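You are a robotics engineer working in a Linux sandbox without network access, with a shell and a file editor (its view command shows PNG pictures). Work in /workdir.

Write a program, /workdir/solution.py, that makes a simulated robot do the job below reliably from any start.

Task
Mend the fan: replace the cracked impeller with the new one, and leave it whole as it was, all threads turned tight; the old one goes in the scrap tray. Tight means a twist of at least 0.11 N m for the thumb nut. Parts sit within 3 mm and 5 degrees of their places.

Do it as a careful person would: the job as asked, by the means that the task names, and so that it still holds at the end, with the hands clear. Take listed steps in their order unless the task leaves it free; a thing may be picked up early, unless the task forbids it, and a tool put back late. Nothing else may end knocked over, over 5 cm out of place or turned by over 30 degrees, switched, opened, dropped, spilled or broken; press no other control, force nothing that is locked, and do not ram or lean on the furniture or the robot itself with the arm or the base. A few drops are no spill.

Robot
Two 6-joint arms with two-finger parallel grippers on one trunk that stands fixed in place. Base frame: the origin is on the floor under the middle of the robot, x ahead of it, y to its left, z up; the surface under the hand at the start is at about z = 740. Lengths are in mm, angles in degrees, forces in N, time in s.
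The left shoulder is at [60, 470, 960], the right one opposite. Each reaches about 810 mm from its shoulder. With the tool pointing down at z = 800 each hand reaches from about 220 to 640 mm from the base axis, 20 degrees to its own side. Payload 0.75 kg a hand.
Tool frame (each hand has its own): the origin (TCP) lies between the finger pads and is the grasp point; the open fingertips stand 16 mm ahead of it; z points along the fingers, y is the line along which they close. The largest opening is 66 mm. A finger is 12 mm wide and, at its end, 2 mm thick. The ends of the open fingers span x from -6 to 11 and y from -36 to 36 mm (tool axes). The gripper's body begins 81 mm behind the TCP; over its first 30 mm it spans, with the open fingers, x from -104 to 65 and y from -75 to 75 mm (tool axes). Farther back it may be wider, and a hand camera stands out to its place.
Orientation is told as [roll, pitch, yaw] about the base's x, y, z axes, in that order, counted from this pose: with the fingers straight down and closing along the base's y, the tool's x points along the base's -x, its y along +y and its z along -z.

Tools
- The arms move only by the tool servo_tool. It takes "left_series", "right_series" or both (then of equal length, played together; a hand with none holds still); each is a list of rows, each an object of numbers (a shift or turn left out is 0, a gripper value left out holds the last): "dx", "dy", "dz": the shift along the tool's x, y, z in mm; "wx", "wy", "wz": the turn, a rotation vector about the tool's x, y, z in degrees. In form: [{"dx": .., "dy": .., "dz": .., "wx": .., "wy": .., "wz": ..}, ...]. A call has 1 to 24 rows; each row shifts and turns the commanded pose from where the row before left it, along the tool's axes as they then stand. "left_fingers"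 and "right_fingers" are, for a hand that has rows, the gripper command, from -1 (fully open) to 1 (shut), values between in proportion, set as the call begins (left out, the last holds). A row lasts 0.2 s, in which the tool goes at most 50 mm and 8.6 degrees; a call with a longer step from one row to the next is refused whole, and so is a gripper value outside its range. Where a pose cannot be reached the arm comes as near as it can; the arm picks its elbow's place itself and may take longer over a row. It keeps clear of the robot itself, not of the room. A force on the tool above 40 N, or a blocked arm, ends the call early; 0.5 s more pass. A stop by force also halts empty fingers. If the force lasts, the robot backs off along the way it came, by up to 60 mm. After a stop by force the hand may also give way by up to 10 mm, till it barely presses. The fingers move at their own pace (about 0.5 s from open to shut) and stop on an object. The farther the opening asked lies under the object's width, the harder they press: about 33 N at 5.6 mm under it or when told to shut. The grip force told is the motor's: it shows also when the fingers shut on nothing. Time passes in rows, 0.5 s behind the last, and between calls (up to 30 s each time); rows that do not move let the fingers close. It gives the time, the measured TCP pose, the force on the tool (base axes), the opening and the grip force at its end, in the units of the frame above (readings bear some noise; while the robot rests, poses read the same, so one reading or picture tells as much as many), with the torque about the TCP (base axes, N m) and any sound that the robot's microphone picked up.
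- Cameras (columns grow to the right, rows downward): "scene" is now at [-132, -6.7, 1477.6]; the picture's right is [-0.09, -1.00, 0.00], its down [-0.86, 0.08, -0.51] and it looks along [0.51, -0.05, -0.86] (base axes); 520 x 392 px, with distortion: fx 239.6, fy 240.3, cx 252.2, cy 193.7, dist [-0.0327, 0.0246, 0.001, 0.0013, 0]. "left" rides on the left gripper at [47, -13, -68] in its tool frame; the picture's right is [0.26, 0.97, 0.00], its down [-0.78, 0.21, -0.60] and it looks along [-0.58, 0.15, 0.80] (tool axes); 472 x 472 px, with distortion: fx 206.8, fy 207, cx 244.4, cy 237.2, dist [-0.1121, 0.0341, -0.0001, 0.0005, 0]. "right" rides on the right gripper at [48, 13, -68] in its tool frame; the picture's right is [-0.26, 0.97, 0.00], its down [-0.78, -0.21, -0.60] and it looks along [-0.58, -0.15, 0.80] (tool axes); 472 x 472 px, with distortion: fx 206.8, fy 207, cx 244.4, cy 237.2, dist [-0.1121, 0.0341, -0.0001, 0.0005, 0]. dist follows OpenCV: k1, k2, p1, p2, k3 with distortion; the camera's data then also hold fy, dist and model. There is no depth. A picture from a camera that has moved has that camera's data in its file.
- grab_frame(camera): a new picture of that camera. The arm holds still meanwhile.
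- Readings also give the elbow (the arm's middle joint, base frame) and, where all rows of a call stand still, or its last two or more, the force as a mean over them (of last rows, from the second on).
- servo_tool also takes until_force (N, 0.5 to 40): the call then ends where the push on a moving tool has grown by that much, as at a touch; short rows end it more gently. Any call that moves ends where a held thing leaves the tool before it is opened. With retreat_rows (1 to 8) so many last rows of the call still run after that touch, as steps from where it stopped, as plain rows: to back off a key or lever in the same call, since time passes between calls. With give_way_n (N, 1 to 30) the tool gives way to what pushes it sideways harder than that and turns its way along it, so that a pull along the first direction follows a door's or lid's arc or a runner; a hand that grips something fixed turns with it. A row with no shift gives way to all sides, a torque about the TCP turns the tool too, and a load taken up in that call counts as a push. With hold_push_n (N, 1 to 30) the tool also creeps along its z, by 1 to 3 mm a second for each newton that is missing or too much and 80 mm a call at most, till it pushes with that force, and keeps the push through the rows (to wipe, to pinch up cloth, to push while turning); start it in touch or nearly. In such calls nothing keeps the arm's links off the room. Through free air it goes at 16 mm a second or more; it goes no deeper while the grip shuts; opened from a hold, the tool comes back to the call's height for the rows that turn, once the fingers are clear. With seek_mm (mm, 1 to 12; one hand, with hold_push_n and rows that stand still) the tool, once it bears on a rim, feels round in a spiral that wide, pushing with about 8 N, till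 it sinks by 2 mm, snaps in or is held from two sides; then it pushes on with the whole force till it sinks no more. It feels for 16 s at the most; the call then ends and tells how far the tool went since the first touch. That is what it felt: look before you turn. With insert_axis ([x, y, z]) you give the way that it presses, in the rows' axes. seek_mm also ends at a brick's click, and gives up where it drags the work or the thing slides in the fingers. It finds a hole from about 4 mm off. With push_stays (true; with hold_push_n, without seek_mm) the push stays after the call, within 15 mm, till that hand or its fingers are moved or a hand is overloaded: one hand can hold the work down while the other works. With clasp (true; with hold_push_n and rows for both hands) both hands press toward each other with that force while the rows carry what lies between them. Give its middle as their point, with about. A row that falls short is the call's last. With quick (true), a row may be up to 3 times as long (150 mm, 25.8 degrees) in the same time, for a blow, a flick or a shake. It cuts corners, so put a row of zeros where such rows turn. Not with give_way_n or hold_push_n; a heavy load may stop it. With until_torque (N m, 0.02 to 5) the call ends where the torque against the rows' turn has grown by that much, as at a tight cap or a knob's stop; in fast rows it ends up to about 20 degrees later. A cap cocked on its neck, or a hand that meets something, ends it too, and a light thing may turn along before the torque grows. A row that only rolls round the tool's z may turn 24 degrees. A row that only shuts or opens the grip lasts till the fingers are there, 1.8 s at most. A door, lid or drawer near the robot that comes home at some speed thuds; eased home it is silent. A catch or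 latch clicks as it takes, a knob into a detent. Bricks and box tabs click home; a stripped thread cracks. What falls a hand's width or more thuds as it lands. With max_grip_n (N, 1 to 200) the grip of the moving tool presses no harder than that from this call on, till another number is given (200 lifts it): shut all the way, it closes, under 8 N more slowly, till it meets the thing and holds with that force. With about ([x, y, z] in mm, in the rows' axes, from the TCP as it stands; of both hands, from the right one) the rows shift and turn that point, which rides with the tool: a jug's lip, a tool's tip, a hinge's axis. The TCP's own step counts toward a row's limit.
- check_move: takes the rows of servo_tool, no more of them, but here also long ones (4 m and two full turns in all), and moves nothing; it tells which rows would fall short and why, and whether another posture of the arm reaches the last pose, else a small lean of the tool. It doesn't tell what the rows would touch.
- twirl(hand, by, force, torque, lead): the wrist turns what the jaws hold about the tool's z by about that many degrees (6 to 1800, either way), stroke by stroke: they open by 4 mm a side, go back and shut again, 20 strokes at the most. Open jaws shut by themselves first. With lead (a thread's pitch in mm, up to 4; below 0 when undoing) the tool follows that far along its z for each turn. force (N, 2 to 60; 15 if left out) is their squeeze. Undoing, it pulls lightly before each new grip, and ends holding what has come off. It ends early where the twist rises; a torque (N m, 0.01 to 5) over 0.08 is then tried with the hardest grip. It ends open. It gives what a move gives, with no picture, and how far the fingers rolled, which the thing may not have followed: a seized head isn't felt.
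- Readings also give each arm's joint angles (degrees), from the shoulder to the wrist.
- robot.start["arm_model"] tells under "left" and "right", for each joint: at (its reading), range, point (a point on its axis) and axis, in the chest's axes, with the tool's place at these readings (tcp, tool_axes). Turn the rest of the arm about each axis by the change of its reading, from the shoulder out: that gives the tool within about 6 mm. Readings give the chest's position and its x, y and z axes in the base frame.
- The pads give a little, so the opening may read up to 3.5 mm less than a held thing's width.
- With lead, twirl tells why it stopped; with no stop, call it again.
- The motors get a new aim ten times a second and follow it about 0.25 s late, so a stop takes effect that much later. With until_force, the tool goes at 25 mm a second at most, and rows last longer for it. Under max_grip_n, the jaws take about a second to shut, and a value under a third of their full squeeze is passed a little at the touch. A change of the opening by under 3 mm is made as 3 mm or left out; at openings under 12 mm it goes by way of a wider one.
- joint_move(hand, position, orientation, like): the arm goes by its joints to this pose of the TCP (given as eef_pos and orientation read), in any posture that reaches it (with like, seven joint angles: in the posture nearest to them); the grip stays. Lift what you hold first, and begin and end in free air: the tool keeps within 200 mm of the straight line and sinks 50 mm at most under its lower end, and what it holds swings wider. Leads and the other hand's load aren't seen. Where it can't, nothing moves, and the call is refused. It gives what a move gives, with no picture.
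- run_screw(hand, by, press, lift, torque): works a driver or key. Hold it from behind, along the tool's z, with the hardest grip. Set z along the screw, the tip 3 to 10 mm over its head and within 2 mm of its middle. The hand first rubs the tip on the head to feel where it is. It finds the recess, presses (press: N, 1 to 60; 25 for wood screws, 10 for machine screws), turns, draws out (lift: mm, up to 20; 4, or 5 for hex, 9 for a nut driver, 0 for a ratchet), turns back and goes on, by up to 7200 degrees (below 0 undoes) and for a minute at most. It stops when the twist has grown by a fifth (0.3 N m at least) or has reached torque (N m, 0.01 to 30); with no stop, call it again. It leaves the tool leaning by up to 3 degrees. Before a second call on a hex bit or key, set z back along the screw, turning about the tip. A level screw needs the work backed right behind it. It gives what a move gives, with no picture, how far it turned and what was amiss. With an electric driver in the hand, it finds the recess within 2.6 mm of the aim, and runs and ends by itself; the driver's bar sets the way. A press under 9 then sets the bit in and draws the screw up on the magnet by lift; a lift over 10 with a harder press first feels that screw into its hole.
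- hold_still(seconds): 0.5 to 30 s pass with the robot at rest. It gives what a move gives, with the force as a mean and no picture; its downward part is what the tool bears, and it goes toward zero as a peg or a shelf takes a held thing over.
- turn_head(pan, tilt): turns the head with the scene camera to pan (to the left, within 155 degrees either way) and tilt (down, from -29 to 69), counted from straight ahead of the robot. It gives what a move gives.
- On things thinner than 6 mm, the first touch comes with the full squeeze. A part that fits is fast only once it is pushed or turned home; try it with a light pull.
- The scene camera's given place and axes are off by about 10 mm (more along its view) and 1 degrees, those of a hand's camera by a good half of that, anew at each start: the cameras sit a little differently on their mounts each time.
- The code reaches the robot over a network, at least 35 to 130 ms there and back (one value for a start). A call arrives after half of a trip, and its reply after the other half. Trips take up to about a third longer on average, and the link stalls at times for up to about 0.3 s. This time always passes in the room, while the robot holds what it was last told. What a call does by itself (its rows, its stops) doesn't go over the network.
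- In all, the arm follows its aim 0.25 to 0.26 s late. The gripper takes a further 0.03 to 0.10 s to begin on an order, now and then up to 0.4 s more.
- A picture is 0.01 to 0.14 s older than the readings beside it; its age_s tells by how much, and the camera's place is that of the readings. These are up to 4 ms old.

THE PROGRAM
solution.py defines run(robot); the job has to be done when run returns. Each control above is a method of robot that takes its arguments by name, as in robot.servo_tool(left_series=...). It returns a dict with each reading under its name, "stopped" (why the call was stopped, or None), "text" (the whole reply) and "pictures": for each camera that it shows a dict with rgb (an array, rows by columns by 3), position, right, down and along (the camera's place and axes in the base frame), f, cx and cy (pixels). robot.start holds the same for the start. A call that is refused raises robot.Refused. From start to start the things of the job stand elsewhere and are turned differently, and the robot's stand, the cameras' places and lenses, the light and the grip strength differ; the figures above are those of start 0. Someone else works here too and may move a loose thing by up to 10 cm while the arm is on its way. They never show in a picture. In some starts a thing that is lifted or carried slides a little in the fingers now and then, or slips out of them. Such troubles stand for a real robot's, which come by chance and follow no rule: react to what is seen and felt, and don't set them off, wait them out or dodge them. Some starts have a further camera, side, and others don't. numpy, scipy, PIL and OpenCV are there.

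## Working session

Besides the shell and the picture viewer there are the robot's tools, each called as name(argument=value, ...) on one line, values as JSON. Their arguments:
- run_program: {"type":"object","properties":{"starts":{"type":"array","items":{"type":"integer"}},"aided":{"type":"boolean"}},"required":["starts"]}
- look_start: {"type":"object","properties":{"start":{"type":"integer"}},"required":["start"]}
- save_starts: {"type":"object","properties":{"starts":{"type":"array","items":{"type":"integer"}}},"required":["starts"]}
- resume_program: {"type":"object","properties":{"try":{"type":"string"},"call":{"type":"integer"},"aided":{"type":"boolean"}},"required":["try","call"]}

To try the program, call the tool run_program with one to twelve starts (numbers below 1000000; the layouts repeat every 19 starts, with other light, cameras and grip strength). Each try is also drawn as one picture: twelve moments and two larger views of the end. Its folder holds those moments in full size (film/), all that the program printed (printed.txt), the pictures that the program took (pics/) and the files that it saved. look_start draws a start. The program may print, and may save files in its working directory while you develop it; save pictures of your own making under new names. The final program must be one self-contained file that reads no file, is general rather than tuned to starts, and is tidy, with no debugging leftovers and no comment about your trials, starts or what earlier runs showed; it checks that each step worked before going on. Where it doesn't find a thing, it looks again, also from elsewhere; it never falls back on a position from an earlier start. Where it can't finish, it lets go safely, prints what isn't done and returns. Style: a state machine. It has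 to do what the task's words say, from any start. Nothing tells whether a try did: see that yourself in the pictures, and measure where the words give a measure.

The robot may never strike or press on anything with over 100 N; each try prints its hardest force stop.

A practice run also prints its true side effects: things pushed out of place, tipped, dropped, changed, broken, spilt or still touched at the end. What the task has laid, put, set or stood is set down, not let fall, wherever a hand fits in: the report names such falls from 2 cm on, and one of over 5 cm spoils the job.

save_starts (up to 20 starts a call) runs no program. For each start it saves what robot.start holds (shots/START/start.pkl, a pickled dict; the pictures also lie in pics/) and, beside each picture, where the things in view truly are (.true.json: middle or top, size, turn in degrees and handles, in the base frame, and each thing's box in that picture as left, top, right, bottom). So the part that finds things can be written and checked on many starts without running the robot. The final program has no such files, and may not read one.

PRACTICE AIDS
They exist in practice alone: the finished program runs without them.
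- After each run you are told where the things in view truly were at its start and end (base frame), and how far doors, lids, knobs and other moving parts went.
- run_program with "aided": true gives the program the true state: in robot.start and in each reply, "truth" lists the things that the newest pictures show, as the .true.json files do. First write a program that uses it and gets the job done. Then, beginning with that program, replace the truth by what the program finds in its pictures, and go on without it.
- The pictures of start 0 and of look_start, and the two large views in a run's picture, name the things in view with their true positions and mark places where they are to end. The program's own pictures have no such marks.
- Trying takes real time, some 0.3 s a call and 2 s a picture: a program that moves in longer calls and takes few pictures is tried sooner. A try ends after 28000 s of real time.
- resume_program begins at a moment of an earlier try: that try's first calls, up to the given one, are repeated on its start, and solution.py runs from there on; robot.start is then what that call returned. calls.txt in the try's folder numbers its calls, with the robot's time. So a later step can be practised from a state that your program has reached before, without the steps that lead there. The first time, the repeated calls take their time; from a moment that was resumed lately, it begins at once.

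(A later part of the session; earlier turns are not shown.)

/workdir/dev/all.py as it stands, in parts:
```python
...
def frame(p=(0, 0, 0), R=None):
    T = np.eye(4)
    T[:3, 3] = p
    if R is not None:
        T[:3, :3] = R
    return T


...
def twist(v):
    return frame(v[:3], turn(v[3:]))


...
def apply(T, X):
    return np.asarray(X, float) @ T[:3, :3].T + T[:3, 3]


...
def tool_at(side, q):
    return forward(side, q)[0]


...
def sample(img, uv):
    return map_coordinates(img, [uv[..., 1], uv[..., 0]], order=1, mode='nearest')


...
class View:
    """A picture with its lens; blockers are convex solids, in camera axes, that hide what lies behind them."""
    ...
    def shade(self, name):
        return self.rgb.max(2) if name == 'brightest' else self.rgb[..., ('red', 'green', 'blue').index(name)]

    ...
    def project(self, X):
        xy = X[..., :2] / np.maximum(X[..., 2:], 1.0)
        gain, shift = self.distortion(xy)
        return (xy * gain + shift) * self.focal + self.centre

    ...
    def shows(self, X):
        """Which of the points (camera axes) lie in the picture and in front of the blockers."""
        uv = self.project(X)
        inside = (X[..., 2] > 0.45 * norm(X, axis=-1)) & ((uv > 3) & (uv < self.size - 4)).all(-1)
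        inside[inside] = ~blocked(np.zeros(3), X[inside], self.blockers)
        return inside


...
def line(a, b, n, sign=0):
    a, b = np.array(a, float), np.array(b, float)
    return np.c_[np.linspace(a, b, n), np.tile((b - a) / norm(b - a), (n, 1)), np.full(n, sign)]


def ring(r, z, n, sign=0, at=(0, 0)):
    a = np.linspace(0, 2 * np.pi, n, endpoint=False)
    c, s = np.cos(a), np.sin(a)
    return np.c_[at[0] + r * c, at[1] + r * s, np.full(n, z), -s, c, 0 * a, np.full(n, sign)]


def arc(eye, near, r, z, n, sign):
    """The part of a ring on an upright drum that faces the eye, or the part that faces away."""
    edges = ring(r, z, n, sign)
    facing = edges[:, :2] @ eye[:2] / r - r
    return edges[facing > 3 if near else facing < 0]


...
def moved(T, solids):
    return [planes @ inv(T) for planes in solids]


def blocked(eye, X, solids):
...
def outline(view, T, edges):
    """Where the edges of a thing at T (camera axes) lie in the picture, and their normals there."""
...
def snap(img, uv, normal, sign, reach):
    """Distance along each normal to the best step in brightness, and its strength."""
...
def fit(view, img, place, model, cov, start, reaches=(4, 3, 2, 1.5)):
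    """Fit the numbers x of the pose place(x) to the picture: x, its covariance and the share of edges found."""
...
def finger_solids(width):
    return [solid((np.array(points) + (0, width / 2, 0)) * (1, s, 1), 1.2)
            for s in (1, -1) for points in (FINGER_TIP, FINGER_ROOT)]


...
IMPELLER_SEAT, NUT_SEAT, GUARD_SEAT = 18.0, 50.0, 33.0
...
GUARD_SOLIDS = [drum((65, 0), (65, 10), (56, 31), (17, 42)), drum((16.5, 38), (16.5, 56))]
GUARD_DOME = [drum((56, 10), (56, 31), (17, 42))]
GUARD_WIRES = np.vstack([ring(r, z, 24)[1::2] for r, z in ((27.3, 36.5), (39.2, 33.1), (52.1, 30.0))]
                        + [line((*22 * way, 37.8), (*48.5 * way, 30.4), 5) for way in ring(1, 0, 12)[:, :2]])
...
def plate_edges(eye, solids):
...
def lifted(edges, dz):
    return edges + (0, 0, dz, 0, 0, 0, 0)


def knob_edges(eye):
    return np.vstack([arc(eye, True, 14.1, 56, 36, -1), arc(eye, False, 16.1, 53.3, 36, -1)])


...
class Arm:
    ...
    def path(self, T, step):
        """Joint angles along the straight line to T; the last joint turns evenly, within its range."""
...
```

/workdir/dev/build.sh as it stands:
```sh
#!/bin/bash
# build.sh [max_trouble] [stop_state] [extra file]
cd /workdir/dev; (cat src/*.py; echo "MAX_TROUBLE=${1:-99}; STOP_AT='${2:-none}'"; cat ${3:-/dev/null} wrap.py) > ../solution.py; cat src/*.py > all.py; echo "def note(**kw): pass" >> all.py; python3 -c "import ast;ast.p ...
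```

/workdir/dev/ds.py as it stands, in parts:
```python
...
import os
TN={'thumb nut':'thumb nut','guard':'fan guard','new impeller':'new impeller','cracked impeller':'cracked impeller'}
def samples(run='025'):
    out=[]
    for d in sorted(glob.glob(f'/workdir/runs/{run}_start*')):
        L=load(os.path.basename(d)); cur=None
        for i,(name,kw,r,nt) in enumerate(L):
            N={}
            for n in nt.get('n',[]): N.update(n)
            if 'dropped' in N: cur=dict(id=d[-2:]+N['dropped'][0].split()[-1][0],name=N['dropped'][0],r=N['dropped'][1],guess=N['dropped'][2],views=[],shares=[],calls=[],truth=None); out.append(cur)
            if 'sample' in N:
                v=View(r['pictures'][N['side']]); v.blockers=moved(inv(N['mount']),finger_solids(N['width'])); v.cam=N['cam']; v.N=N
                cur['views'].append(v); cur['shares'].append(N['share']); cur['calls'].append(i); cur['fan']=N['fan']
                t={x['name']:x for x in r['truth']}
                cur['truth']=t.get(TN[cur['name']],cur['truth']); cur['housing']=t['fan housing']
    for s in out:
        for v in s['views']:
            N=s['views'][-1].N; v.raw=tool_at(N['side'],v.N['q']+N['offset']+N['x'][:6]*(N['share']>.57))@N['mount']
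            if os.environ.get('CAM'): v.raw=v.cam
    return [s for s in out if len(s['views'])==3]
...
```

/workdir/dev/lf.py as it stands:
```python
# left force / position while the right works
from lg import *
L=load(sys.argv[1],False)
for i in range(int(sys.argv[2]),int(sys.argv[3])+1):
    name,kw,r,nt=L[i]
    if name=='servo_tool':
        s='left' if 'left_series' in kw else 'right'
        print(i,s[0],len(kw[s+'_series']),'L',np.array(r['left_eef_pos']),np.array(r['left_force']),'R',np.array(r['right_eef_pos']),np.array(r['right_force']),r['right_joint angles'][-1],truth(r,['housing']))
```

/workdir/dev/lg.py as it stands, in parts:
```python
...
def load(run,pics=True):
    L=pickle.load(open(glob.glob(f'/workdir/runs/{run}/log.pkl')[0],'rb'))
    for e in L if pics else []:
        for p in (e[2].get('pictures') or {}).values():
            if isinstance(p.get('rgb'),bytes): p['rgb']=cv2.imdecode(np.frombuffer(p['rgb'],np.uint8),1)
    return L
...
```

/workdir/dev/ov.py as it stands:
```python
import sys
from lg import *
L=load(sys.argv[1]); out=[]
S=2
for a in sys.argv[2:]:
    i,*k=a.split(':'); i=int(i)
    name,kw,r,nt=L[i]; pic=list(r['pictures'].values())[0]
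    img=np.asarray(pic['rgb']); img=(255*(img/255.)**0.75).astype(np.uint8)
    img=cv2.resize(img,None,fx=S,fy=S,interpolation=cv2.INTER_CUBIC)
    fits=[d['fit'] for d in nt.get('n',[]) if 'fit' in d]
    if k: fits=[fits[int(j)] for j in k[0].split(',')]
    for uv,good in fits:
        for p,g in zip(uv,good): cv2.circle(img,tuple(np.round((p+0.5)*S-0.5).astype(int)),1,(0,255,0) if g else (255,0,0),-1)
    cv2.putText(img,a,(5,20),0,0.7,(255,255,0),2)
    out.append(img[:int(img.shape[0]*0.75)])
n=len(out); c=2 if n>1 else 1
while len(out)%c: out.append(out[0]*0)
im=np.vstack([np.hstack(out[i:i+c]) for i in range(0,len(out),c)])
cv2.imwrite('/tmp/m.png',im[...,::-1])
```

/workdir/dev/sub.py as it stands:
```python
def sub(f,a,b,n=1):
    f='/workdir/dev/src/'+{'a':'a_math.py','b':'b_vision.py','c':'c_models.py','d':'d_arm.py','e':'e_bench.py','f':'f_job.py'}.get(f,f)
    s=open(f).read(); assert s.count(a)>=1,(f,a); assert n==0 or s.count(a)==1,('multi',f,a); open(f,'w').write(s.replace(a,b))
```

View /tmp/m.png

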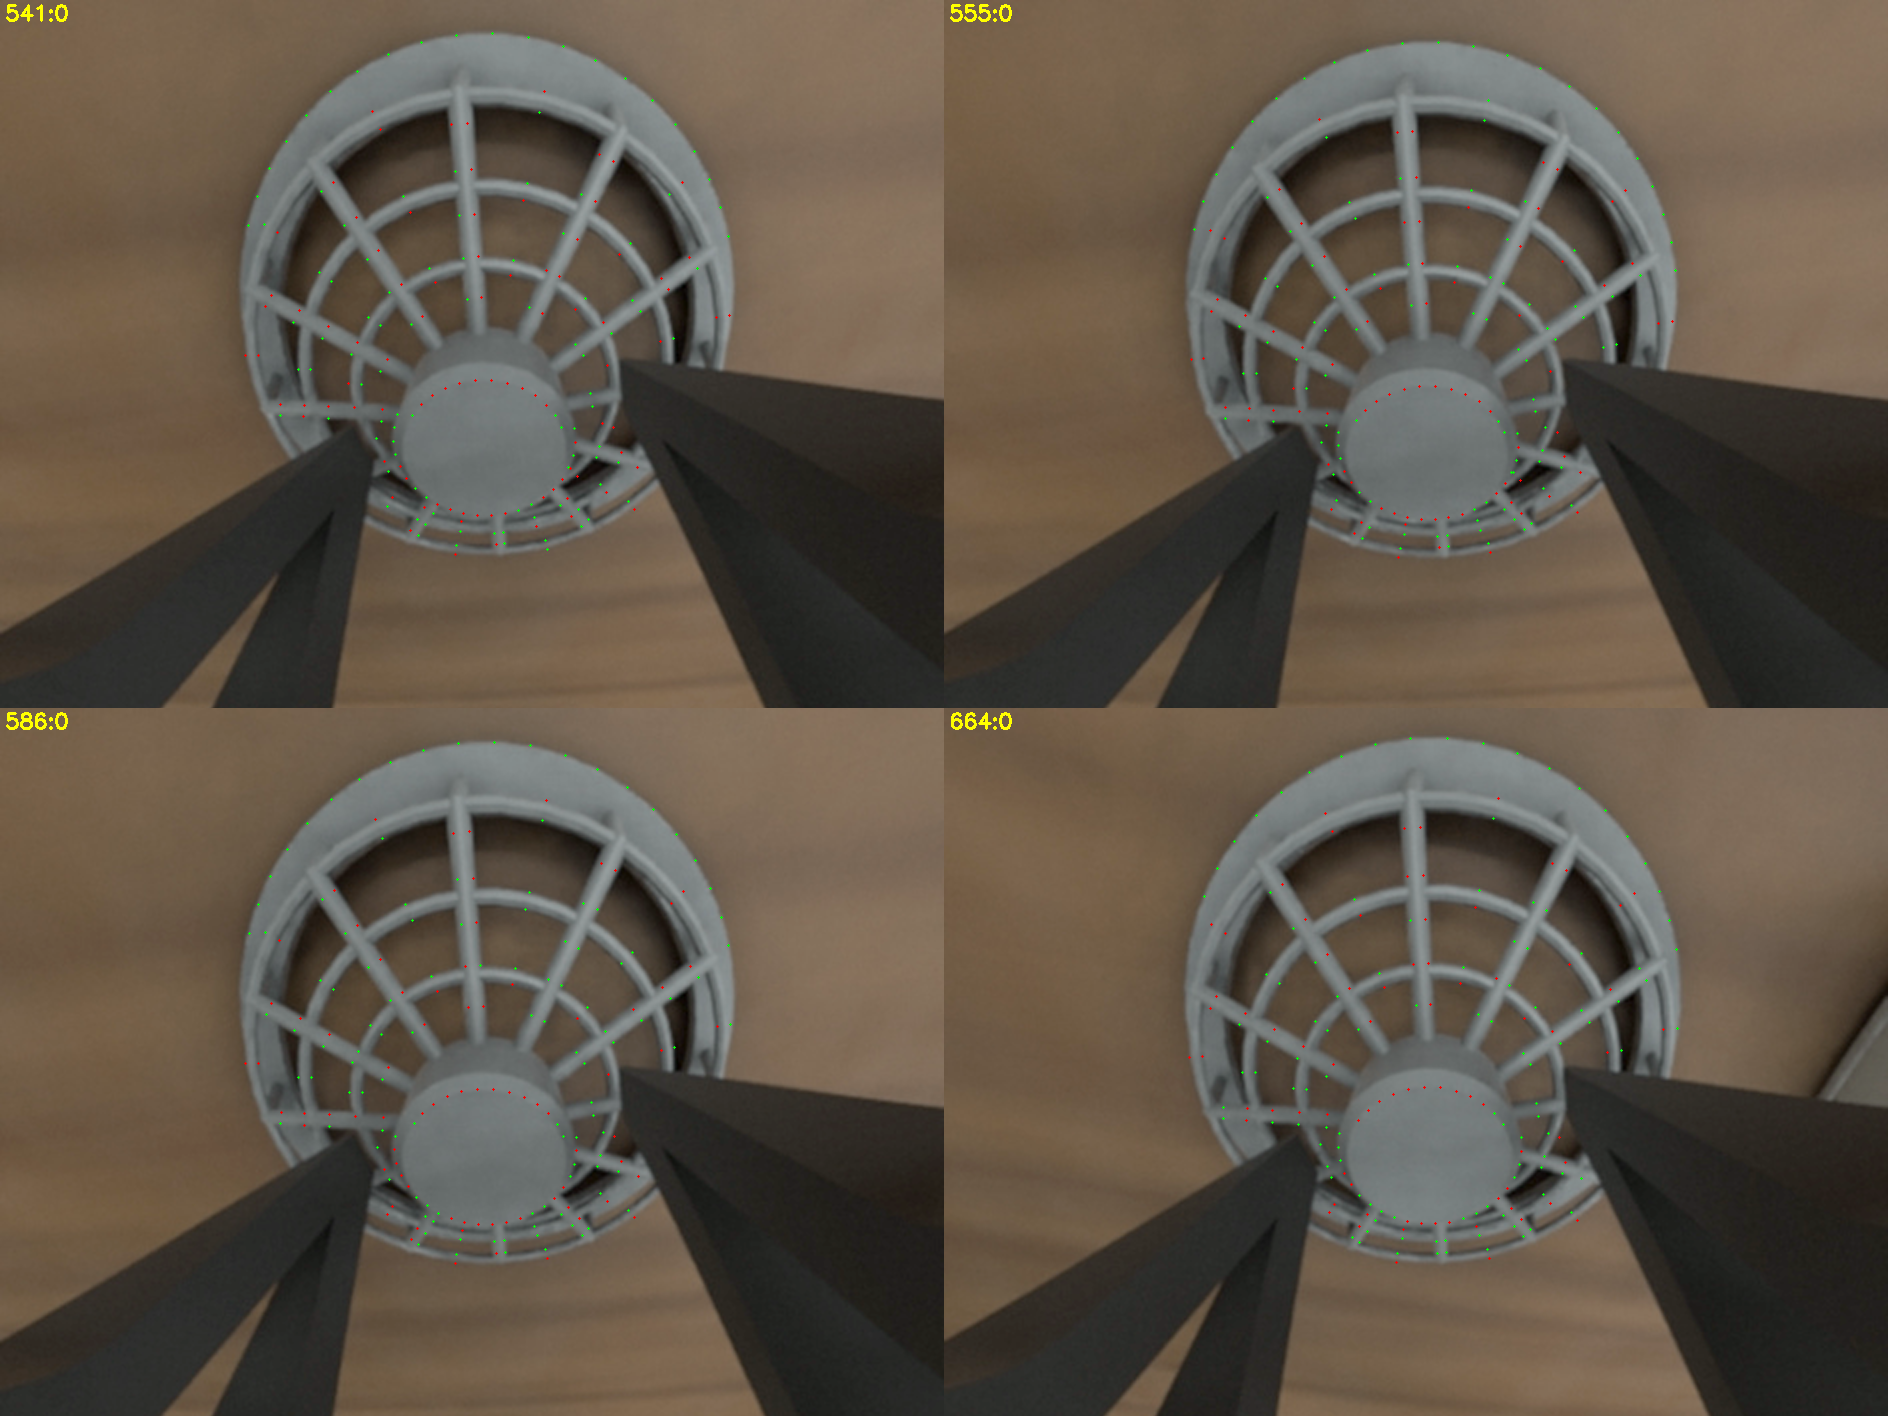

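```bash
cd /workdir/dev; cat > gv.py <<'EOF'
# collect guard views (camera-frame pose) from logs
from lg import *
import os
out=[]
for d in sorted(glob.glob('/workdir/runs/02[456]_start*')):
    L=load(os.path.basename(d)); st=None
    for i,(name,kw,r,nt) in enumerate(L):
        N={}
        for n in nt.get('n',[]):
            if 'state' in n: st=n['state']
            for k,v in n.items(): N.setdefault(k,v)
        if name!='grab_frame' or kw['camera']=='scene': continue
        if N.get('name')=='guard' and N['share']>0.5:
            T=inv(tool_at(N['side'],N['q']+N['offset']+N['x'][:6])@N['mount'])@N['obj']; kind='t'
        elif 'gauge' in N and st in('pull_guard','fit_guard'):
            g=frame((0,0,56-6.5)); T=inv(N['mount'])@N['held']@g@twist(N['gauge'][1])@inv(g); kind='g'
        else: continue
        out.append(dict(id=f'{d[-11:]}:{i}',kind=kind,T=T,pic=r['pictures'][N['side']],mount=N['mount'],width=N['width']))
pickle.dump(out,open('/tmp/gv.pkl','wb')); print(len(out))
EOF
python3 gv.py; cat > gc.py <<'EOF'
from lg import *
import collections
V=pickle.load(open('/tmp/gv.pkl','rb'))
def groups(eye):
    G={'knob near top':arc(eye,True,14.1,56,36,-1),'knob near low':arc(eye,True,16.0,53.5,36,-1),'knob far':arc(eye,False,16.1,53.3,36,-1)}
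    far=arc(eye,False,63.8,10,60,0); G['far']=far[~blocked(eye,far[:,:3],GUARD_DOME)]; G['near']=arc(eye,True,63.6,0,60,0)
    for nm,w in (('r1',GUARD_WIRES[:12]),('r2',GUARD_WIRES[12:24]),('r3',GUARD_WIRES[24:36]),('sp',GUARD_WIRES[36:])):
        w=w[~blocked(eye,w[:,:3],GUARD_SOLIDS[1:])]; side=np.cross(w[:,3:6],w[:,:3]-eye); side=np.c_[1.3*side/norm(side,axis=1)[:,None],np.zeros((len(side),4))]
        G[nm+'+']=w+side; G[nm+'-']=w-side
    return G
D=collections.defaultdict(list)
for s in V:
    v=View(s['pic']); v.blockers=moved(inv(s['mount']),finger_solids(s['width'])); img=v.shade('blue')
    x,_,sh=fit(v,img,lambda x:s['T']@twist(x),guard_edges,np.diag([1,1,1,1,1,4.])**2,np.zeros(6),(3,2,1.5)); T=s['T']@twist(x)
    near=norm(apply(T,(0,0,56)))<95
    for nm,e in groups(inv(T)[:3,3]).items():
        e=e[v.shows(apply(T,e[:,:3]))]
        if not len(e): continue
        X,uv,n=outline(v,T,e); off,st=snap(img,uv,n,e[:,6],3)
        D[(nm,near)]+=list(np.c_[off*norm(X,axis=1)/207,st,off])
for k in sorted(D):
    a=np.array(D[k]); ok=a[:,1]>1.2
    print(k,len(a),f'found {ok.mean():.2f} good {(ok&(abs(a[:,2])<.8)).mean():.2f} mm',np.percentile(a[ok,0],[15,50,85]).round(2).tolist())
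EOF
python3 gc.py
```

```text
160
('far', np.False_) 2785 found 1.00 good 0.98 mm [-0.11, 0.03, 0.19]
('far', np.True_) 1767 found 1.00 good 0.90 mm [-0.13, 0.02, 0.19]
('knob far', np.False_) 1784 found 0.98 good 0.68 mm [-0.65, -0.04, 0.38]
('knob far', np.True_) 1293 found 0.90 good 0.44 mm [-0.7, 0.14, 0.89]
('knob near low', np.False_) 1138 found 1.00 good 0.85 mm [-0.29, -0.0, 0.33]
('knob near low', np.True_) 924 found 0.98 good 0.78 mm [-0.21, 0.0, 0.26]
('knob near top', np.False_) 1193 found 0.81 good 0.54 mm [-0.09, 0.15, 2.04]
('knob near top', np.True_) 1011 found 0.55 good 0.40 mm [-0.22, 0.03, 0.31]
('r1+', np.False_) 879 found 1.00 good 0.80 mm [-0.2, 0.13, 0.53]
('r1+', np.True_) 507 found 1.00 good 0.42 mm [0.0, 0.45, 0.96]
('r1-', np.False_) 872 found 1.00 good 0.92 mm [-0.41, -0.2, -0.01]
('r1-', np.True_) 468 found 1.00 good 0.61 mm [-0.57, -0.27, -0.06]
('r2+', np.False_) 955 found 1.00 good 0.88 mm [-0.29, 0.08, 0.41]
('r2+', np.True_) 663 found 1.00 good 0.46 mm [-0.18, 0.35, 0.78]
('r2-', np.False_) 944 found 0.99 good 0.81 mm [-0.44, -0.12, 0.09]
('r2-', np.True_) 657 found 0.99 good 0.59 mm [-0.56, -0.15, 0.73]
('r3+', np.False_) 931 found 1.00 good 0.49 mm [-0.89, 0.27, 2.08]
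('r3+', np.True_) 649 found 1.00 good 0.49 mm [-0.46, 0.22, 0.79]
('r3-', np.False_) 921 found 0.99 good 0.60 mm [-1.63, -0.27, 0.46]
('r3-', np.True_) 647 found 0.99 good 0.40 mm [-0.85, -0.44, 0.01]
('sp+', np.False_) 4426 found 1.00 good 0.89 mm [-0.42, -0.16, 0.12]
('sp+', np.True_) 2868 found 1.00 good 0.65 mm [-0.61, -0.09, 0.28]
('sp-', np.False_) 4419 found 1.00 good 0.79 mm [-0.1, 0.3, 0.62]
('sp-', np.True_) 2884 found 1.00 good 0.54 mm [-0.38, 0.12, 0.68]
```

```bash
cd /workdir/dev; cat > gc2.py <<'EOF'
from lg import *
V=pickle.load(open('/tmp/gv.pkl','rb'))
P=dict(kn=[16.0,53.5],kf=[16.1,53.3],r1=[27.3,36.5,1.3],r2=[39.2,33.1,1.3],r3=[52.1,30.0,1.3],sp=[37.8,30.4,1.3])
def wires(w,eye,h):
    w=w[~blocked(eye,w[:,:3],GUARD_SOLIDS[1:])]; side=np.cross(w[:,3:6],w[:,:3]-eye); side=np.c_[h*side/norm(side,axis=1)[:,None],np.zeros((len(side),4))]
    return np.vstack([w+side,w-side])
def group(k,p,eye):
    if k=='kn': return arc(eye,True,*p,36,-1)
    if k=='kf': return arc(eye,False,*p,36,-1)
    if k=='sp': return wires(np.vstack([line((*22*w,p[0]),(*48.5*w,p[1]),5) for w in ring(1,0,12)[:,:2]]),eye,p[2])
    return wires(ring(p[0],p[1],24)[1::2],eye,p[2])
def model(eye):
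    far=arc(eye,False,63.8,10,60,0)
    return np.vstack([group(k,p,eye) for k,p in P.items()]+[far[~blocked(eye,far[:,:3],GUARD_DOME)],arc(eye,True,63.6,0,60,0)])
for s in V:
    s['v']=v=View(s['pic']); v.blockers=moved(inv(s['mount']),finger_solids(s['width'])); s['img']=np.ascontiguousarray(v.shade('blue'))
for it in range(5):
    S=[]
    for s in V:
        x,_,sh=fit(s['v'],s['img'],lambda x:s['T']@twist(x),model,np.diag([1,1,1,1,1,4.])**2,np.zeros(6),(3,2,1.5)); s['T']=s['T']@twist(x); S.append((sh,norm(apply(s['T'],(0,0,56)))<95))
    S=np.array(S); print(it,np.percentile(S[S[:,1]>0,0],[0,10,50]).round(2).tolist(),np.percentile(S[S[:,1]==0,0],[0,10,50]).round(2).tolist(),{k:np.round(p,2).tolist() for k,p in P.items()},flush=True)
    for k,p in P.items():
        A,b=[],[]
        for s in V:
            v,T=s['v'],s['T']; eye=inv(T)[:3,3]; e=group(k,p,eye); m=v.shows(apply(T,e[:,:3]))
            if not m.any(): continue
            X,uv,n=outline(v,T,e[m]); off,st=snap(s['img'],uv,n,e[m,6],3); J=[]
            for d in np.eye(len(p))*0.001:
                e2=group(k,np.add(p,d),eye)
                if len(e2)!=len(e): break
                J.append(((v.project(apply(T,e2[m,:3]))-uv)*n).sum(1)/0.001)
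            else: A.append(np.array(J).T[st>1.2]); b.append(off[st>1.2])
        A,b=np.vstack(A),np.concatenate(b); d=np.zeros(len(p))
        for _ in range(10):
            w=1/(1+((b-A@d)/1.0)**2)**2; d=np.linalg.solve(A.T@(A*w[:,None])+5*np.eye(len(p)),A.T@(w*b))
        P[k]=list(np.add(p,d))
EOF
python3 gc2.py
```

```text
0 [0.51, 0.6, 0.67] [0.68, 0.71, 0.89] {'kn': [16.0, 53.5], 'kf': [16.1, 53.3], 'r1': [27.3, 36.5, 1.3], 'r2': [39.2, 33.1, 1.3], 'r3': [52.1, 30.0, 1.3], 'sp': [37.8, 30.4, 1.3]}
1 [0.47, 0.64, 0.74] [0.7, 0.77, 0.92] {'kn': [16.19, 54.05], 'kf': [16.04, 53.58], 'r1': [27.35, 35.96, 1.06], 'r2': [39.28, 32.85, 1.13], 'r3': [52.14, 29.81, 1.05], 'sp': [37.33, 30.07, 1.5]}
2 [0.47, 0.66, 0.75] [0.71, 0.78, 0.91] {'kn': [16.23, 54.21], 'kf': [16.01, 53.72], 'r1': [27.35, 35.92, 1.04], 'r2': [39.28, 32.77, 1.11], 'r3': [52.15, 29.84, 1.0], 'sp': [37.21, 29.93, 1.54]}
3 [0.52, 0.67, 0.76] [0.72, 0.79, 0.91] {'kn': [16.24, 54.27], 'kf': [15.99, 53.76], 'r1': [27.35, 35.9, 1.03], 'r2': [39.28, 32.73, 1.11], 'r3': [52.15, 29.84, 0.99], 'sp': [37.18, 29.89, 1.55]}
4 [0.51, 0.67, 0.76] [0.72, 0.79, 0.91] {'kn': [16.24, 54.3], 'kf': [15.98, 53.78], 'r1': [27.34, 35.9, 1.03], 'r2': [39.27, 32.71, 1.11], 'r3': [52.14, 29.82, 0.99], 'sp': [37.17, 29.88, 1.55]}
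```

```bash
cd /workdir/dev; python3 - <<'EOF'
from sub import sub
sub('c',"""GUARD_WIRES = np.vstack([ring(r, z, 24)[1::2] for r, z in ((27.3, 36.5), (39.2, 33.1), (52.1, 30.0))]
                        + [line((*22 * way, 37.8), (*48.5 * way, 30.4), 5) for way in ring(1, 0, 12)[:, :2]])
""","""GUARD_RINGS = np.vstack([ring(r, z, 24)[1::2] for r, z in ((27.35, 35.9), (39.3, 32.7), (52.15, 29.8))])
GUARD_SPOKES = np.vstack([line((*22 * way, 37.2), (*48.5 * way, 29.9), 5) for way in ring(1, 0, 12)[:, :2]])
""")
sub('c',"arc(eye, True, 14.1, 56, 36, -1), arc(eye, False, 16.1, 53.3, 36, -1)","arc(eye, True, 16.2, 54.2, 36, -1), arc(eye, False, 16.0, 53.7, 36, -1)")
sub('c',"""def guard_edges(eye):
    far = arc(eye, False, 63.8, 10, 60, 0)
    far = far[~blocked(eye, far[:, :3], GUARD_DOME)]
    wires = GUARD_WIRES[~blocked(eye, GUARD_WIRES[:, :3], GUARD_SOLIDS[1:])]
    side = np.cross(wires[:, 3:6], wires[:, :3] - eye)
    side = np.c_[1.3 * side / norm(side, axis=1)[:, None], np.zeros((len(side), 4))]
    return np.vstack([knob_edges(eye), far, arc(eye, True, 63.6, 0, 60, 0), wires + side, wires - side])
""","""def wire_edges(eye, wires, radius):
    wires = wires[~blocked(eye, wires[:, :3], GUARD_SOLIDS[1:])]
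    side = np.cross(wires[:, 3:6], wires[:, :3] - eye)
    side = np.c_[radius * side / norm(side, axis=1)[:, None], np.zeros((len(side), 4))]
    return np.vstack([wires + side, wires - side])


def guard_edges(eye):
    far = arc(eye, False, 63.8, 10, 60, 0)
    return np.vstack([knob_edges(eye), far[~blocked(eye, far[:, :3], GUARD_DOME)], arc(eye, True, 63.6, 0, 60, 0),
                      wire_edges(eye, GUARD_RINGS, 1.05), wire_edges(eye, GUARD_SPOKES, 1.55)])
""")
EOF
python3 lg.py 026_start71 606 735 x guard housing | grep " R \| L " | cut -c1-330; echo; python3 lg.py 026_start76 276 286 a | cut -c1-200;  python3 - <<'EOF'
from lg import *
L=load('026_start76',False); print(L[284][2]['left_joint angles'],L[283][2].get('left_joint angles'))
EOF
echo; python3 lg.py 026_start74 485 505 a | cut -c1-200; python3 lf.py 026_start74 495 505; python3 ov.py 026_start71 647:0 684:0
```

```text
614 R share=0.73 x=[ 0.1  0.2 -0.1 -0.2  0.1 -0.  -0.4 -0.6 -0. ] obj=(387.1 -91.1 740.0 y-24.3) using:384,-96,768,y155,t0 guard:385,-96,802,y154,t0
616 R share=0.73 x=[ 0.  -0.   0.  -0.1 -0.   0.1 -0.3  0.1  0.2] obj=(386.9 -91.0 740.0 y-24.1) using:384,-96,768,y155,t0 guard:385,-96,802,y154,t0
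618 R share=0.77 x=[ 0.   0.  -0.   0.   0.  -0.1  0.2 -0.9 -0.2] obj=(387.1 -91.9 740.0 y-24.3) located=(0.91 (387.5 -91.9 773.9 y-25.2) 0.40) stray=(guard True 33.89 0.42 0.40 -138.32) using:384,-96,768,y155,t0 guard:385,-96,802,y154,t0
622 L share=0.75 x=[-0.1  0.2  0.2 -0.  -0.8  0.2  1.  -4.3 -0.8] obj=(388.1 -96.2 740.0 y-25.2) using:384,-96,768,y155,t0 guard:385,-96,802,y154,t0
639 R share=0.87 x=[-0.  -0.1  0.1 -0.4 -0.2  0.1  0.7  3.6  0.9] obj=(388.8 -92.6 740.0 y-24.3) using:384,-96,768,y155,t0 guard:385,-96,802,y154,t0
642 R share=0.86 x=[-0.  -0.   0.   0.   0.   0.   0.1  0.2 -0. ] obj=(388.9 -92.4 740.0 y-24.3) using:384,-96,768,y155,t0 guard:385,-96,802,y154,t0
647 R share=0.54 x=[-0.  0. -0. -0. -0.  0. -0.  0.  0.] obj=(388.8 -92.4 740.0 y-24.3) share=0.54 x=[ 0.  -0.  -0.  -0.  -0.  -0.  -0.2  0.   0. ] obj=(388.7 -92.4 740.0 y-24.3) trouble=the fan is not where it was state=fit_guard using:384,-96,768,y155,t0 guard:385,-96,802,y154,t0
659 L share=0.83 x=[-0.1  0.   0.1 -0.2 -0.1  0.   0.5 -3.  -0.7] obj=(389.4 -95.4 740.0 y-25.0) using:384,-96,768,y155,t0 guard:385,-96,802,y154,t0
674 R share=0.85 x=[-0.2 -0.   0.1 -0.1 -0.   0.1  0.4  1.1  0.4] obj=(389.8 -94.3 740.0 y-24.6) using:384,-96,768,y155,t0 guard:385,-96,802,y154,t0
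677 R share=0.79 x=[ 0.  -0.1  0.  -0.   0.1  0.1 -0.1 -0.1 -0.1] obj=(389.6 -94.4 740.0 y-24.7) using:384,-96,768,y155,t0 guard:385,-96,802,y154,t0
684 R share=0.54 x=[-0.  -0.1  0.2  0.  -0.1 -0.   0.1  0.1 -0. ] obj=(389.7 -94.3 740.0 y-24.7) share=0.56 x=[-0.  -0.  -0.   0.  -0.   0.   0.2  0.6 -0. ] obj=(389.9 -93.8 740.0 y-24.7) trouble=the fan is not where it was state=fit_guard using:384,-96,768,y155,t0 guard:385,-96,802,y154,t0
696 L share=0.89 x=[-0.   0.   0.  -0.1 -0.  -0.1  0.2 -0.9 -0.4] obj=(389.9 -95.3 740.0 y-25.1) using:384,-96,768,y155,t0 guard:385,-96,802,y154,t0
714 R share=0.89 x=[-0.1 -0.   0.1  0.  -0.2  0.1  0.5  0.8  0.2] obj=(390.3 -94.5 740.0 y-24.9) using:384,-96,768,y155,t0 guard:385,-96,802,y154,t0
717 R share=0.84 x=[ 0.  -0.1  0.  -0.   0.1  0.2 -0.1 -0.1 -0.1] obj=(390.2 -94.6 740.0 y-25.0) using:384,-96,768,y155,t0 guard:385,-96,802,y154,t0
722 R share=0.61 x=[ 0.   0.  -0.  -0.1  0.1 -0.   0.  -0.   0. ] obj=(390.3 -94.6 740.0 y-25.0) using:384,-96,768,y155,t0 guard:385,-96,802,y154,t0
734 R gauge=(0.55 [-0.5  0.2  0.6 -0.1  0.4 -0.9]) share=1.00 x=[-0.  -0.  -0.   0.   0.   0.  -0.3 -0.1  0.2] obj=(389.9 -94.8 740.0 y-24.8) using:384,-97,768,y155,t0 guard:384,-97,843,y154,t0

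276 l24 [582.2 341.7 783.4] F[-2.  -0.8  2.2] w24.3    
277 l1 F[0.  0.5 0.7] w24.3 goal=(576.2 340.9 778.9 y166.0) pose=(578.4 332.8 782.2 y168.4)   
278 l24 [581.6 341.7 782.7] F[-0.4  0.   0.2] w24.3    
279 l4 F[ 0.5  0.6 -0.7] w24.3 goal=(576.2 340.9 778.9 y166.0) pose=(577.9 332.5 781.7 y168.3)   
280 l24 [583.1 342.1 784.4] F[ 1.   0.1 -2.4] w24.3    
281 l7 F[ 1.7  0.  -0.9] w24.3 goal=(576.2 340.9 778.9 y166.0) pose=(580.3 332.7 784.1 y168.4) landed=7.89   
282 l3 [582.2 340.4 784.1] F[-2.5 -0.5  1.6] w24.3    
283 l4 [582.9 340.4 784.6] F[-1.2 -0.4  0.6] w42.3 resync=(left [-0.2  0.8  0.3  0.4  0.  -3. ])   
284 l3 [582.9 340.4 784.7] F[-0.3  0.4 -0.3] w42.3 trouble=row 1 steps farther than a row can; nothing moved state=scrap_old   
285 l3 [583.1 340.3 784.9] F[-0.5  0.2  0.2] w42.3    
286 l4 [583.2 340.2 785. ] F[0.2 0.3 0.1] w60.3    
[13.4, 35.2, 0.0, 105.4, 87.5, 1.5, -79.8] [13.4, 35.2, 0.0, 105.4, 88.1, 1.5, -79.8]

485 r6 F[-1.6 -0.3  0.4] w44.9 goal=(558.3 -273.9 761.0 y-158.4) pose=(557.6 -274.3 760.4 y-158.3)   
486 R share=0.86 obj=(558.5 -273.7 740.0 y172.6) 
487 r6 F[-1.2 -1.4 -0.1] w44.9 goal=(558.5 -273.7 760.0 y-158.3) pose=(557.6 -274.2 757.7 y-158.5)   
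488 r6 F[ 2.2  0.9 -1.8] w44.9 goal=(558.5 -273.7 760.0 y-158.3) pose=(558.0 -274.2 756.8 y-158.4)   
489 r6 F[ 2.2  1.4 -1.8] w44.9 goal=(558.5 -273.7 760.0 y-158.3) pose=(557.3 -273.8 757.5 y-158.4)   
490 r6 F[-2.3 -0.8 -0.4] w44.9 goal=(558.5 -273.7 760.0 y-158.3) pose=(556.8 -274.3 758.0 y-158.3)   
491 r6 F[ 2.2  0.9 -0.9] w44.9 goal=(558.5 -273.7 760.0 y-158.3) pose=(558.2 -273.7 758.8 y-158.1)   
492 r4 [ 563.  -264.4  760. ] F[2.3 1.3 0.2] w23.5    
493 r9 F[-1.6 -0.4 -0.8] w23.5 goal=(557.9 -273.9 774.9 y-158.4) pose=(557.1 -274.3 773.0 y-158.4)   
494 r11 F[ 0.5  0.4 -0.9] w23.5 goal=(557.1 -274.3 833.0 y-158.4) pose=(555.7 -274.5 830.3 y-158.4)   
495 r15 F[ 2.6  3.6 -0.2] w23.5 goal=(424.5 -64.0 833.0 y-131.8) pose=(423.9 -63.8 832.6 y-131.8)   
496 r6 F[-2.3 -2.4 -1. ] w23.5 goal=(424.5 -64.0 830.9 y-131.8) pose=(425.4 -64.7 832.1 y-131.7)   
497 R gauge=(0.98 [-0.2 -0.3 -0.3  0.1  0.1  0. ]) share=0.98 obj=(421.4 -66.5 740.0 y-14.4) 
498 r8 [426.3 -54.1 832.9] F[-0.2  0.4  0.4] w23.5    
499 r7 F[ 0.8  1.5 -0.7] w23.5 goal=(422.2 -66.0 821.3 y17.2) pose=(423.7 -66.2 820.9 y17.2)   
500 r6 F[-1.2 -1.4 -0.2] w23.5 goal=(422.2 -66.0 821.3 y17.2) pose=(422.9 -67.0 821.3 y17.2)   
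501 R gauge=(0.98 [-0.2  0.  -0.3  0.2  0.3  0. ]) share=0.98 obj=(421.6 -66.3 740.0 y-14.4) 
502 r6 F[-3.  -4.6  0.2] w23.5 goal=(422.6 -65.8 819.1 y17.2) pose=(423.0 -65.9 821.2 y17.1)   
503 r6 F[ 2.   1.9 -0.2] w23.5 goal=(422.6 -65.8 819.1 y17.2) pose=(422.9 -66.6 818.0 y17.0)   
504 r6 [419.7 -54.6 816.9] F[ 1.2  1.4 -0.2] w23.5 resync=(right [-2.3 -1.2  2.6 -0.3 -0.4 -0.5]) resync=(left [ 28.   13.7 -17.4  -1.8   4.    0.3]) trouble=stopped in row 4 (left hand): the force on
505 r7 F[-0.2 -1.6 -1.1] w23.5 goal=(420.7 -64.5 833.6 y17.4) pose=(420.9 -65.9 831.4 y17.2)   
495 r 15 L [365.3  13.6 760.9] [-0.5 -0.3 19.6] R [424.1 -53.2 833.8] [ 2.6  3.6 -0.2] -0.3 using:423,-63,768,y165,t0
496 r 6 L [365.3  13.6 760.9] [ 0.4  0.1 19.2] R [425.7 -54.1 833.3] [-2.3 -2.4 -1. ] -0.6 using:423,-63,768,y165,t0
498 r 8 L [365.3  13.6 760.9] [ 0.6 -0.5 19.3] R [426.3 -54.1 832.9] [-0.2  0.4  0.4] -149.7 using:423,-63,768,y165,t0
499 r 7 L [365.3  13.6 760.9] [ 0.4 -0.1 19.6] R [422.3 -56.7 820.9] [ 0.8  1.5 -0.7] -149.8 using:423,-63,768,y165,t0
500 r 6 L [365.3  13.6 760.9] [ 0.  -0.1 19.6] R [421.5 -57.5 821.2] [-1.2 -1.4 -0.2] -149.7 using:423,-63,768,y165,t0
502 r 6 L [365.3  13.6 760.9] [-0.2 -0.1 20.4] R [422.  -56.  821.1] [-3.  -4.6  0.2] -149.3 using:423,-63,768,y165,t0
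503 r 6 L [365.3  13.6 760.9] [ 0.3 -0.6 20. ] R [421.9 -56.7 817.9] [ 2.   1.9 -0.2] -149.1 using:423,-63,768,y165,t0
504 r 6 L [363.5  12.5 761.6] [-0.2  0.1  0.9] R [419.7 -54.6 816.9] [ 1.2  1.4 -0.2] -149.3 using:423,-64,768,y165,t0
505 r 7 L [363.9  12.8 761.5] [-1.   0.4  0.4] R [420.  -56.  831.3] [-0.2 -1.6 -1.1] -149.1 using:423,-64,768,y165,t0
```

View /tmp/m.png

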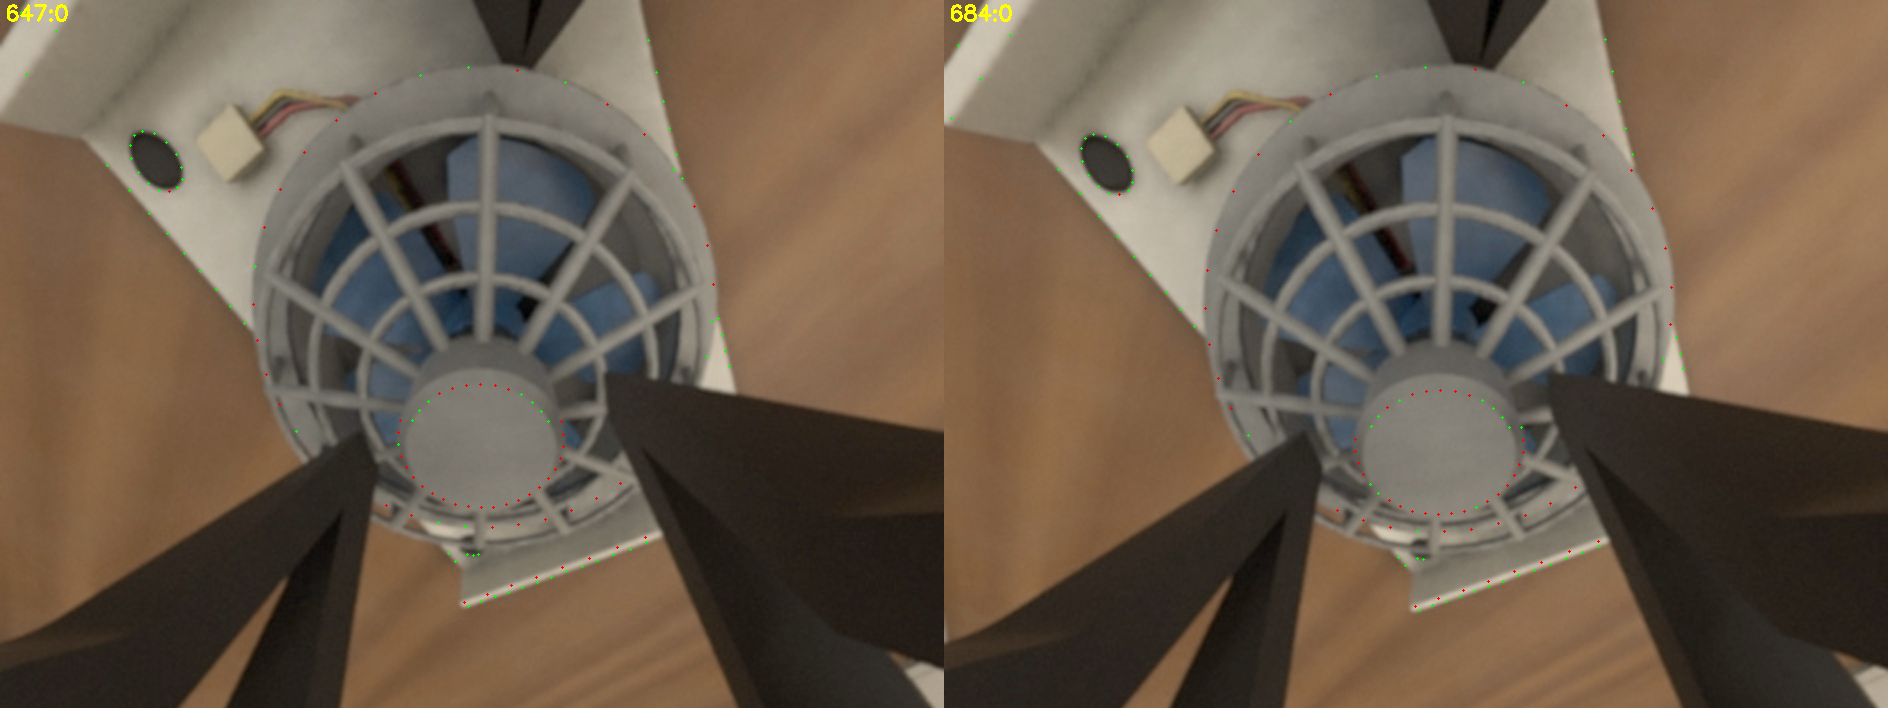

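```bash
cd /workdir/dev; ./build.sh 8; cat > cf.py <<'EOF'
from lg import *
import os
V=[]
for d in sorted(glob.glob('/workdir/runs/02[456]_start*')):
    L=load(os.path.basename(d)); st=None
    for i,(name,kw,r,nt) in enumerate(L):
        N={}
        for n in nt.get('n',[]):
            for k,v in n.items(): N.setdefault(k,v)
        t={x['name']:x for x in r.get('truth',[])}
        if name=='grab_frame' and N.get('name')=='fan' and N['share']>0.5 and 'gauge' not in N and 'fan guard' in t and 'fan housing' in t and norm(np.subtract(t['fan guard']['centre'],t['fan housing']['centre'])-(0,0,33))<2.5:
            v=View(r['pictures'][N['side']]); v.blockers=moved(inv(N['mount']),finger_solids(N['width']))
            V.append((v,inv(tool_at(N['side'],N['q']+N['offset']+N['x'][:6])@N['mount'])@N['obj'],N['share']))
def far(eye):
    f=arc(eye,False,63.8,10,40,0); return f[~blocked(eye,f[:,:3],GUARD_DOME)]
P=lambda eye:plate_edges(eye, moved(frame((0, 0, GUARD_SEAT)), GUARD_SOLIDS))
G=lambda eye:eye-(0,0,GUARD_SEAT)
M={'now':closed_fan_edges,
 'far':lambda e:np.vstack([P(e),lifted(np.vstack([knob_edges(e),far(G(e))]),33)]),
 'rings':lambda e:np.vstack([P(e),lifted(np.vstack([knob_edges(e),far(G(e)),wire_edges(G(e),GUARD_RINGS[:24],1.05)]),33)])}
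near=np.array([norm(apply(T,(0,0,89)))<95 for v,T,s in V]); pc=lambda a:np.percentile(a,[0,5,20,50]).round(2).tolist()
S=np.array([s for v,T,s in V]); print(len(V),near.sum(),'logged',pc(S[near]),pc(S[~near]))
for k,m in M.items():
    R=[fit(v,v.shade('blue'),lambda x:T@twist(x),m,np.diag([1,1,1,.3,.3,.3])**2,np.zeros(6),(3,2,1.5)) for v,T,s in V]
    S=np.array([r[2] for r in R]); print(k,pc(S[near]),pc(S[~near]),np.mean([r[0] for r in R],0).round(2).tolist())
EOF
python3 cf.py
cat > nd.py <<'EOF'
from lg import *
import os, ds
def hunts(runs):
    out=[]
    for d in sorted(sum([glob.glob(f'/workdir/runs/{r}_start*') for r in runs],[])):
        L=load(os.path.basename(d)); G=[]; nut=None; part=None
        for i,(name,kw,r,nt) in enumerate(L):
            N={}
            for n in nt.get('n',[]): N.update(n)
            if 'dropped' in N: part=N['dropped'][0][0]
            t={x['name']:x for x in r.get('truth',[])}; nut=t.get('thumb nut',nut)
            if name=='grab_frame' and 'q' in N: G.append((r['pictures'][N['side']],N))
            if 'located' in N and part=='thumb nut':
                off=N['offset']+N['x'][:6]*(N['share']>.57); shots=[]
                for p,M in G[-3:]:
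                    v=View(p); v.blockers=moved(inv(M['mount']),finger_solids(M['width'])); shots.append((v,tool_at(M['side'],M['q']+off)@M['mount']))
                out.append(dict(id=f'{d[-2:]}:{i}',shots=shots,share=N['located'][0],pose=N['located'][1],truth=nut,place=tool_at(N['side'],N['q']+off)))
    return out
if __name__=='__main__':
    BODY=np.vstack([ring(9.5,z,12)[:,:3] for z in (2,12)])
    for h in hunts(['026']):
        if h['id'][:2]=='82' and int(h['id'][3:])>640: continue
        e=norm(apply(h['pose'],(0,0,7))-h['truth']['centre']); s=[]
        for v,c in h['shots']:
            X=apply(inv(c)@h['pose'],BODY); X=X[v.shows(X)]; img=v.shade('brightest')
            if len(X): s.append(np.percentile(sample(img,v.project(X)),[50,85])/np.percentile(img,65))
        print(h['id'],f"sh{h['share']:.2f} err{e:.0f}",np.round(s,2).tolist())
EOF
python3 nd.py
```

```text
377 60 logged [0.54, 0.68, 0.74, 0.85] [0.69, 0.78, 0.86, 0.92]
now [0.59, 0.72, 0.77, 0.88] [0.76, 0.83, 0.88, 0.92] [0.0, -0.0, -0.0, 0.0, 0.0, -0.0]
far [0.66, 0.77, 0.8, 0.89] [0.79, 0.85, 0.9, 0.94] [0.0, -0.0, -0.01, 0.0, 0.0, -0.0]
rings [0.61, 0.73, 0.79, 0.86] [0.71, 0.85, 0.9, 0.94] [0.0, 0.0, 0.0, 0.0, 0.0, 0.0]
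71:409 sh0.93 err4 [[0.36, 0.47], [0.46, 0.55], [0.34, 0.5]]
71:451 sh0.98 err1 [[0.48, 0.49], [0.44, 0.46], [0.54, 0.57]]
72:295 sh0.86 err5 [[0.58, 0.61], [0.42, 0.43], [0.46, 0.47]]
72:340 sh0.99 err8 [[0.57, 0.6], [0.45, 0.47], [0.53, 0.56]]
75:308 sh0.90 err3 [[0.55, 0.61], [0.41, 0.43], [0.47, 0.48]]
78:351 sh0.79 err3 [[0.33, 0.38], [0.33, 0.37], [0.31, 0.37]]
78:398 sh0.64 err246 [[0.94, 0.98], [0.96, 1.22], [0.83, 0.98]]
78:408 sh0.55 err223 [[1.03, 1.33], [1.02, 1.14], [0.83, 1.07]]
78:417 sh0.72 err146 [[1.4, 1.61], [1.44, 1.59], [1.41, 1.68]]
81:413 sh0.66 err3 [[0.4, 0.42], [0.37, 0.41], [0.54, 0.56]]
81:423 sh0.64 err3 [[0.42, 0.46], [0.41, 0.47], [0.66, 0.7]]
81:465 sh0.69 err267 [[1.21, 1.49], [0.94, 1.19], [1.0, 1.21]]
81:475 sh0.69 err262 [[1.27, 1.47], [1.22, 1.39], [1.23, 1.32]]
81:483 sh0.69 err407 [[1.15, 1.19], [1.27, 1.54], [1.06, 1.16]]
81:492 sh0.55 err190 [[0.86, 1.09], [0.62, 0.71], [0.89, 1.18]]
81:501 sh0.82 err2 [[0.41, 0.43], [0.36, 0.38], [0.57, 0.61]]
81:539 sh0.99 err3 [[0.53, 0.55], [0.44, 0.47], [0.56, 0.61]]
81:1703 sh0.73 err3 [[0.38, 0.42], [0.31, 0.35], [0.41, 0.44]]
81:1746 sh0.65 err390 [[0.96, 1.09], [1.11, 1.22], [1.04, 1.08]]
81:1756 sh0.75 err354 [[1.08, 1.3], [1.08, 1.24], [1.25, 1.61]]
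82:486 sh0.91 err4 [[0.52, 0.53], [0.65, 0.68], [0.57, 0.6]]
82:527 sh0.61 err174 [[0.93, 1.0], [1.31, 1.36], [0.96, 1.1]]
82:537 sh0.69 err181 [[1.02, 1.1], [1.27, 1.63], [1.03, 1.07]]
82:546 sh0.59 err136 [[1.15, 1.34], [0.99, 1.48], [1.3, 1.36]]
82:555 sh0.54 err130 [[0.63, 0.87], [0.92, 1.17], [0.85, 1.05]]
82:564 sh0.60 err46 [[1.02, 1.24], [0.78, 0.95], [0.64, 0.91]]
82:576 sh0.16 err546 [[0.99, 1.01], [0.77, 0.78]]
82:586 sh0.65 err102 [[1.15, 1.29], [1.06, 1.24], [1.02, 1.21]]
82:596 sh0.63 err191 [[1.01, 1.11], [1.4, 1.69], [0.99, 1.3]]
82:605 sh0.61 err161 [[1.14, 1.31], [1.13, 1.25], [1.45, 1.68]]
82:614 sh0.55 err195 [[0.74, 0.97], [0.54, 0.81], [0.58, 0.8]]
82:623 sh0.61 err74 [[0.48, 1.0], [0.59, 0.94], [1.0, 1.1]]
82:635 sh0.21 err545 [[0.98, 1.01], [0.79, 0.8]]
```

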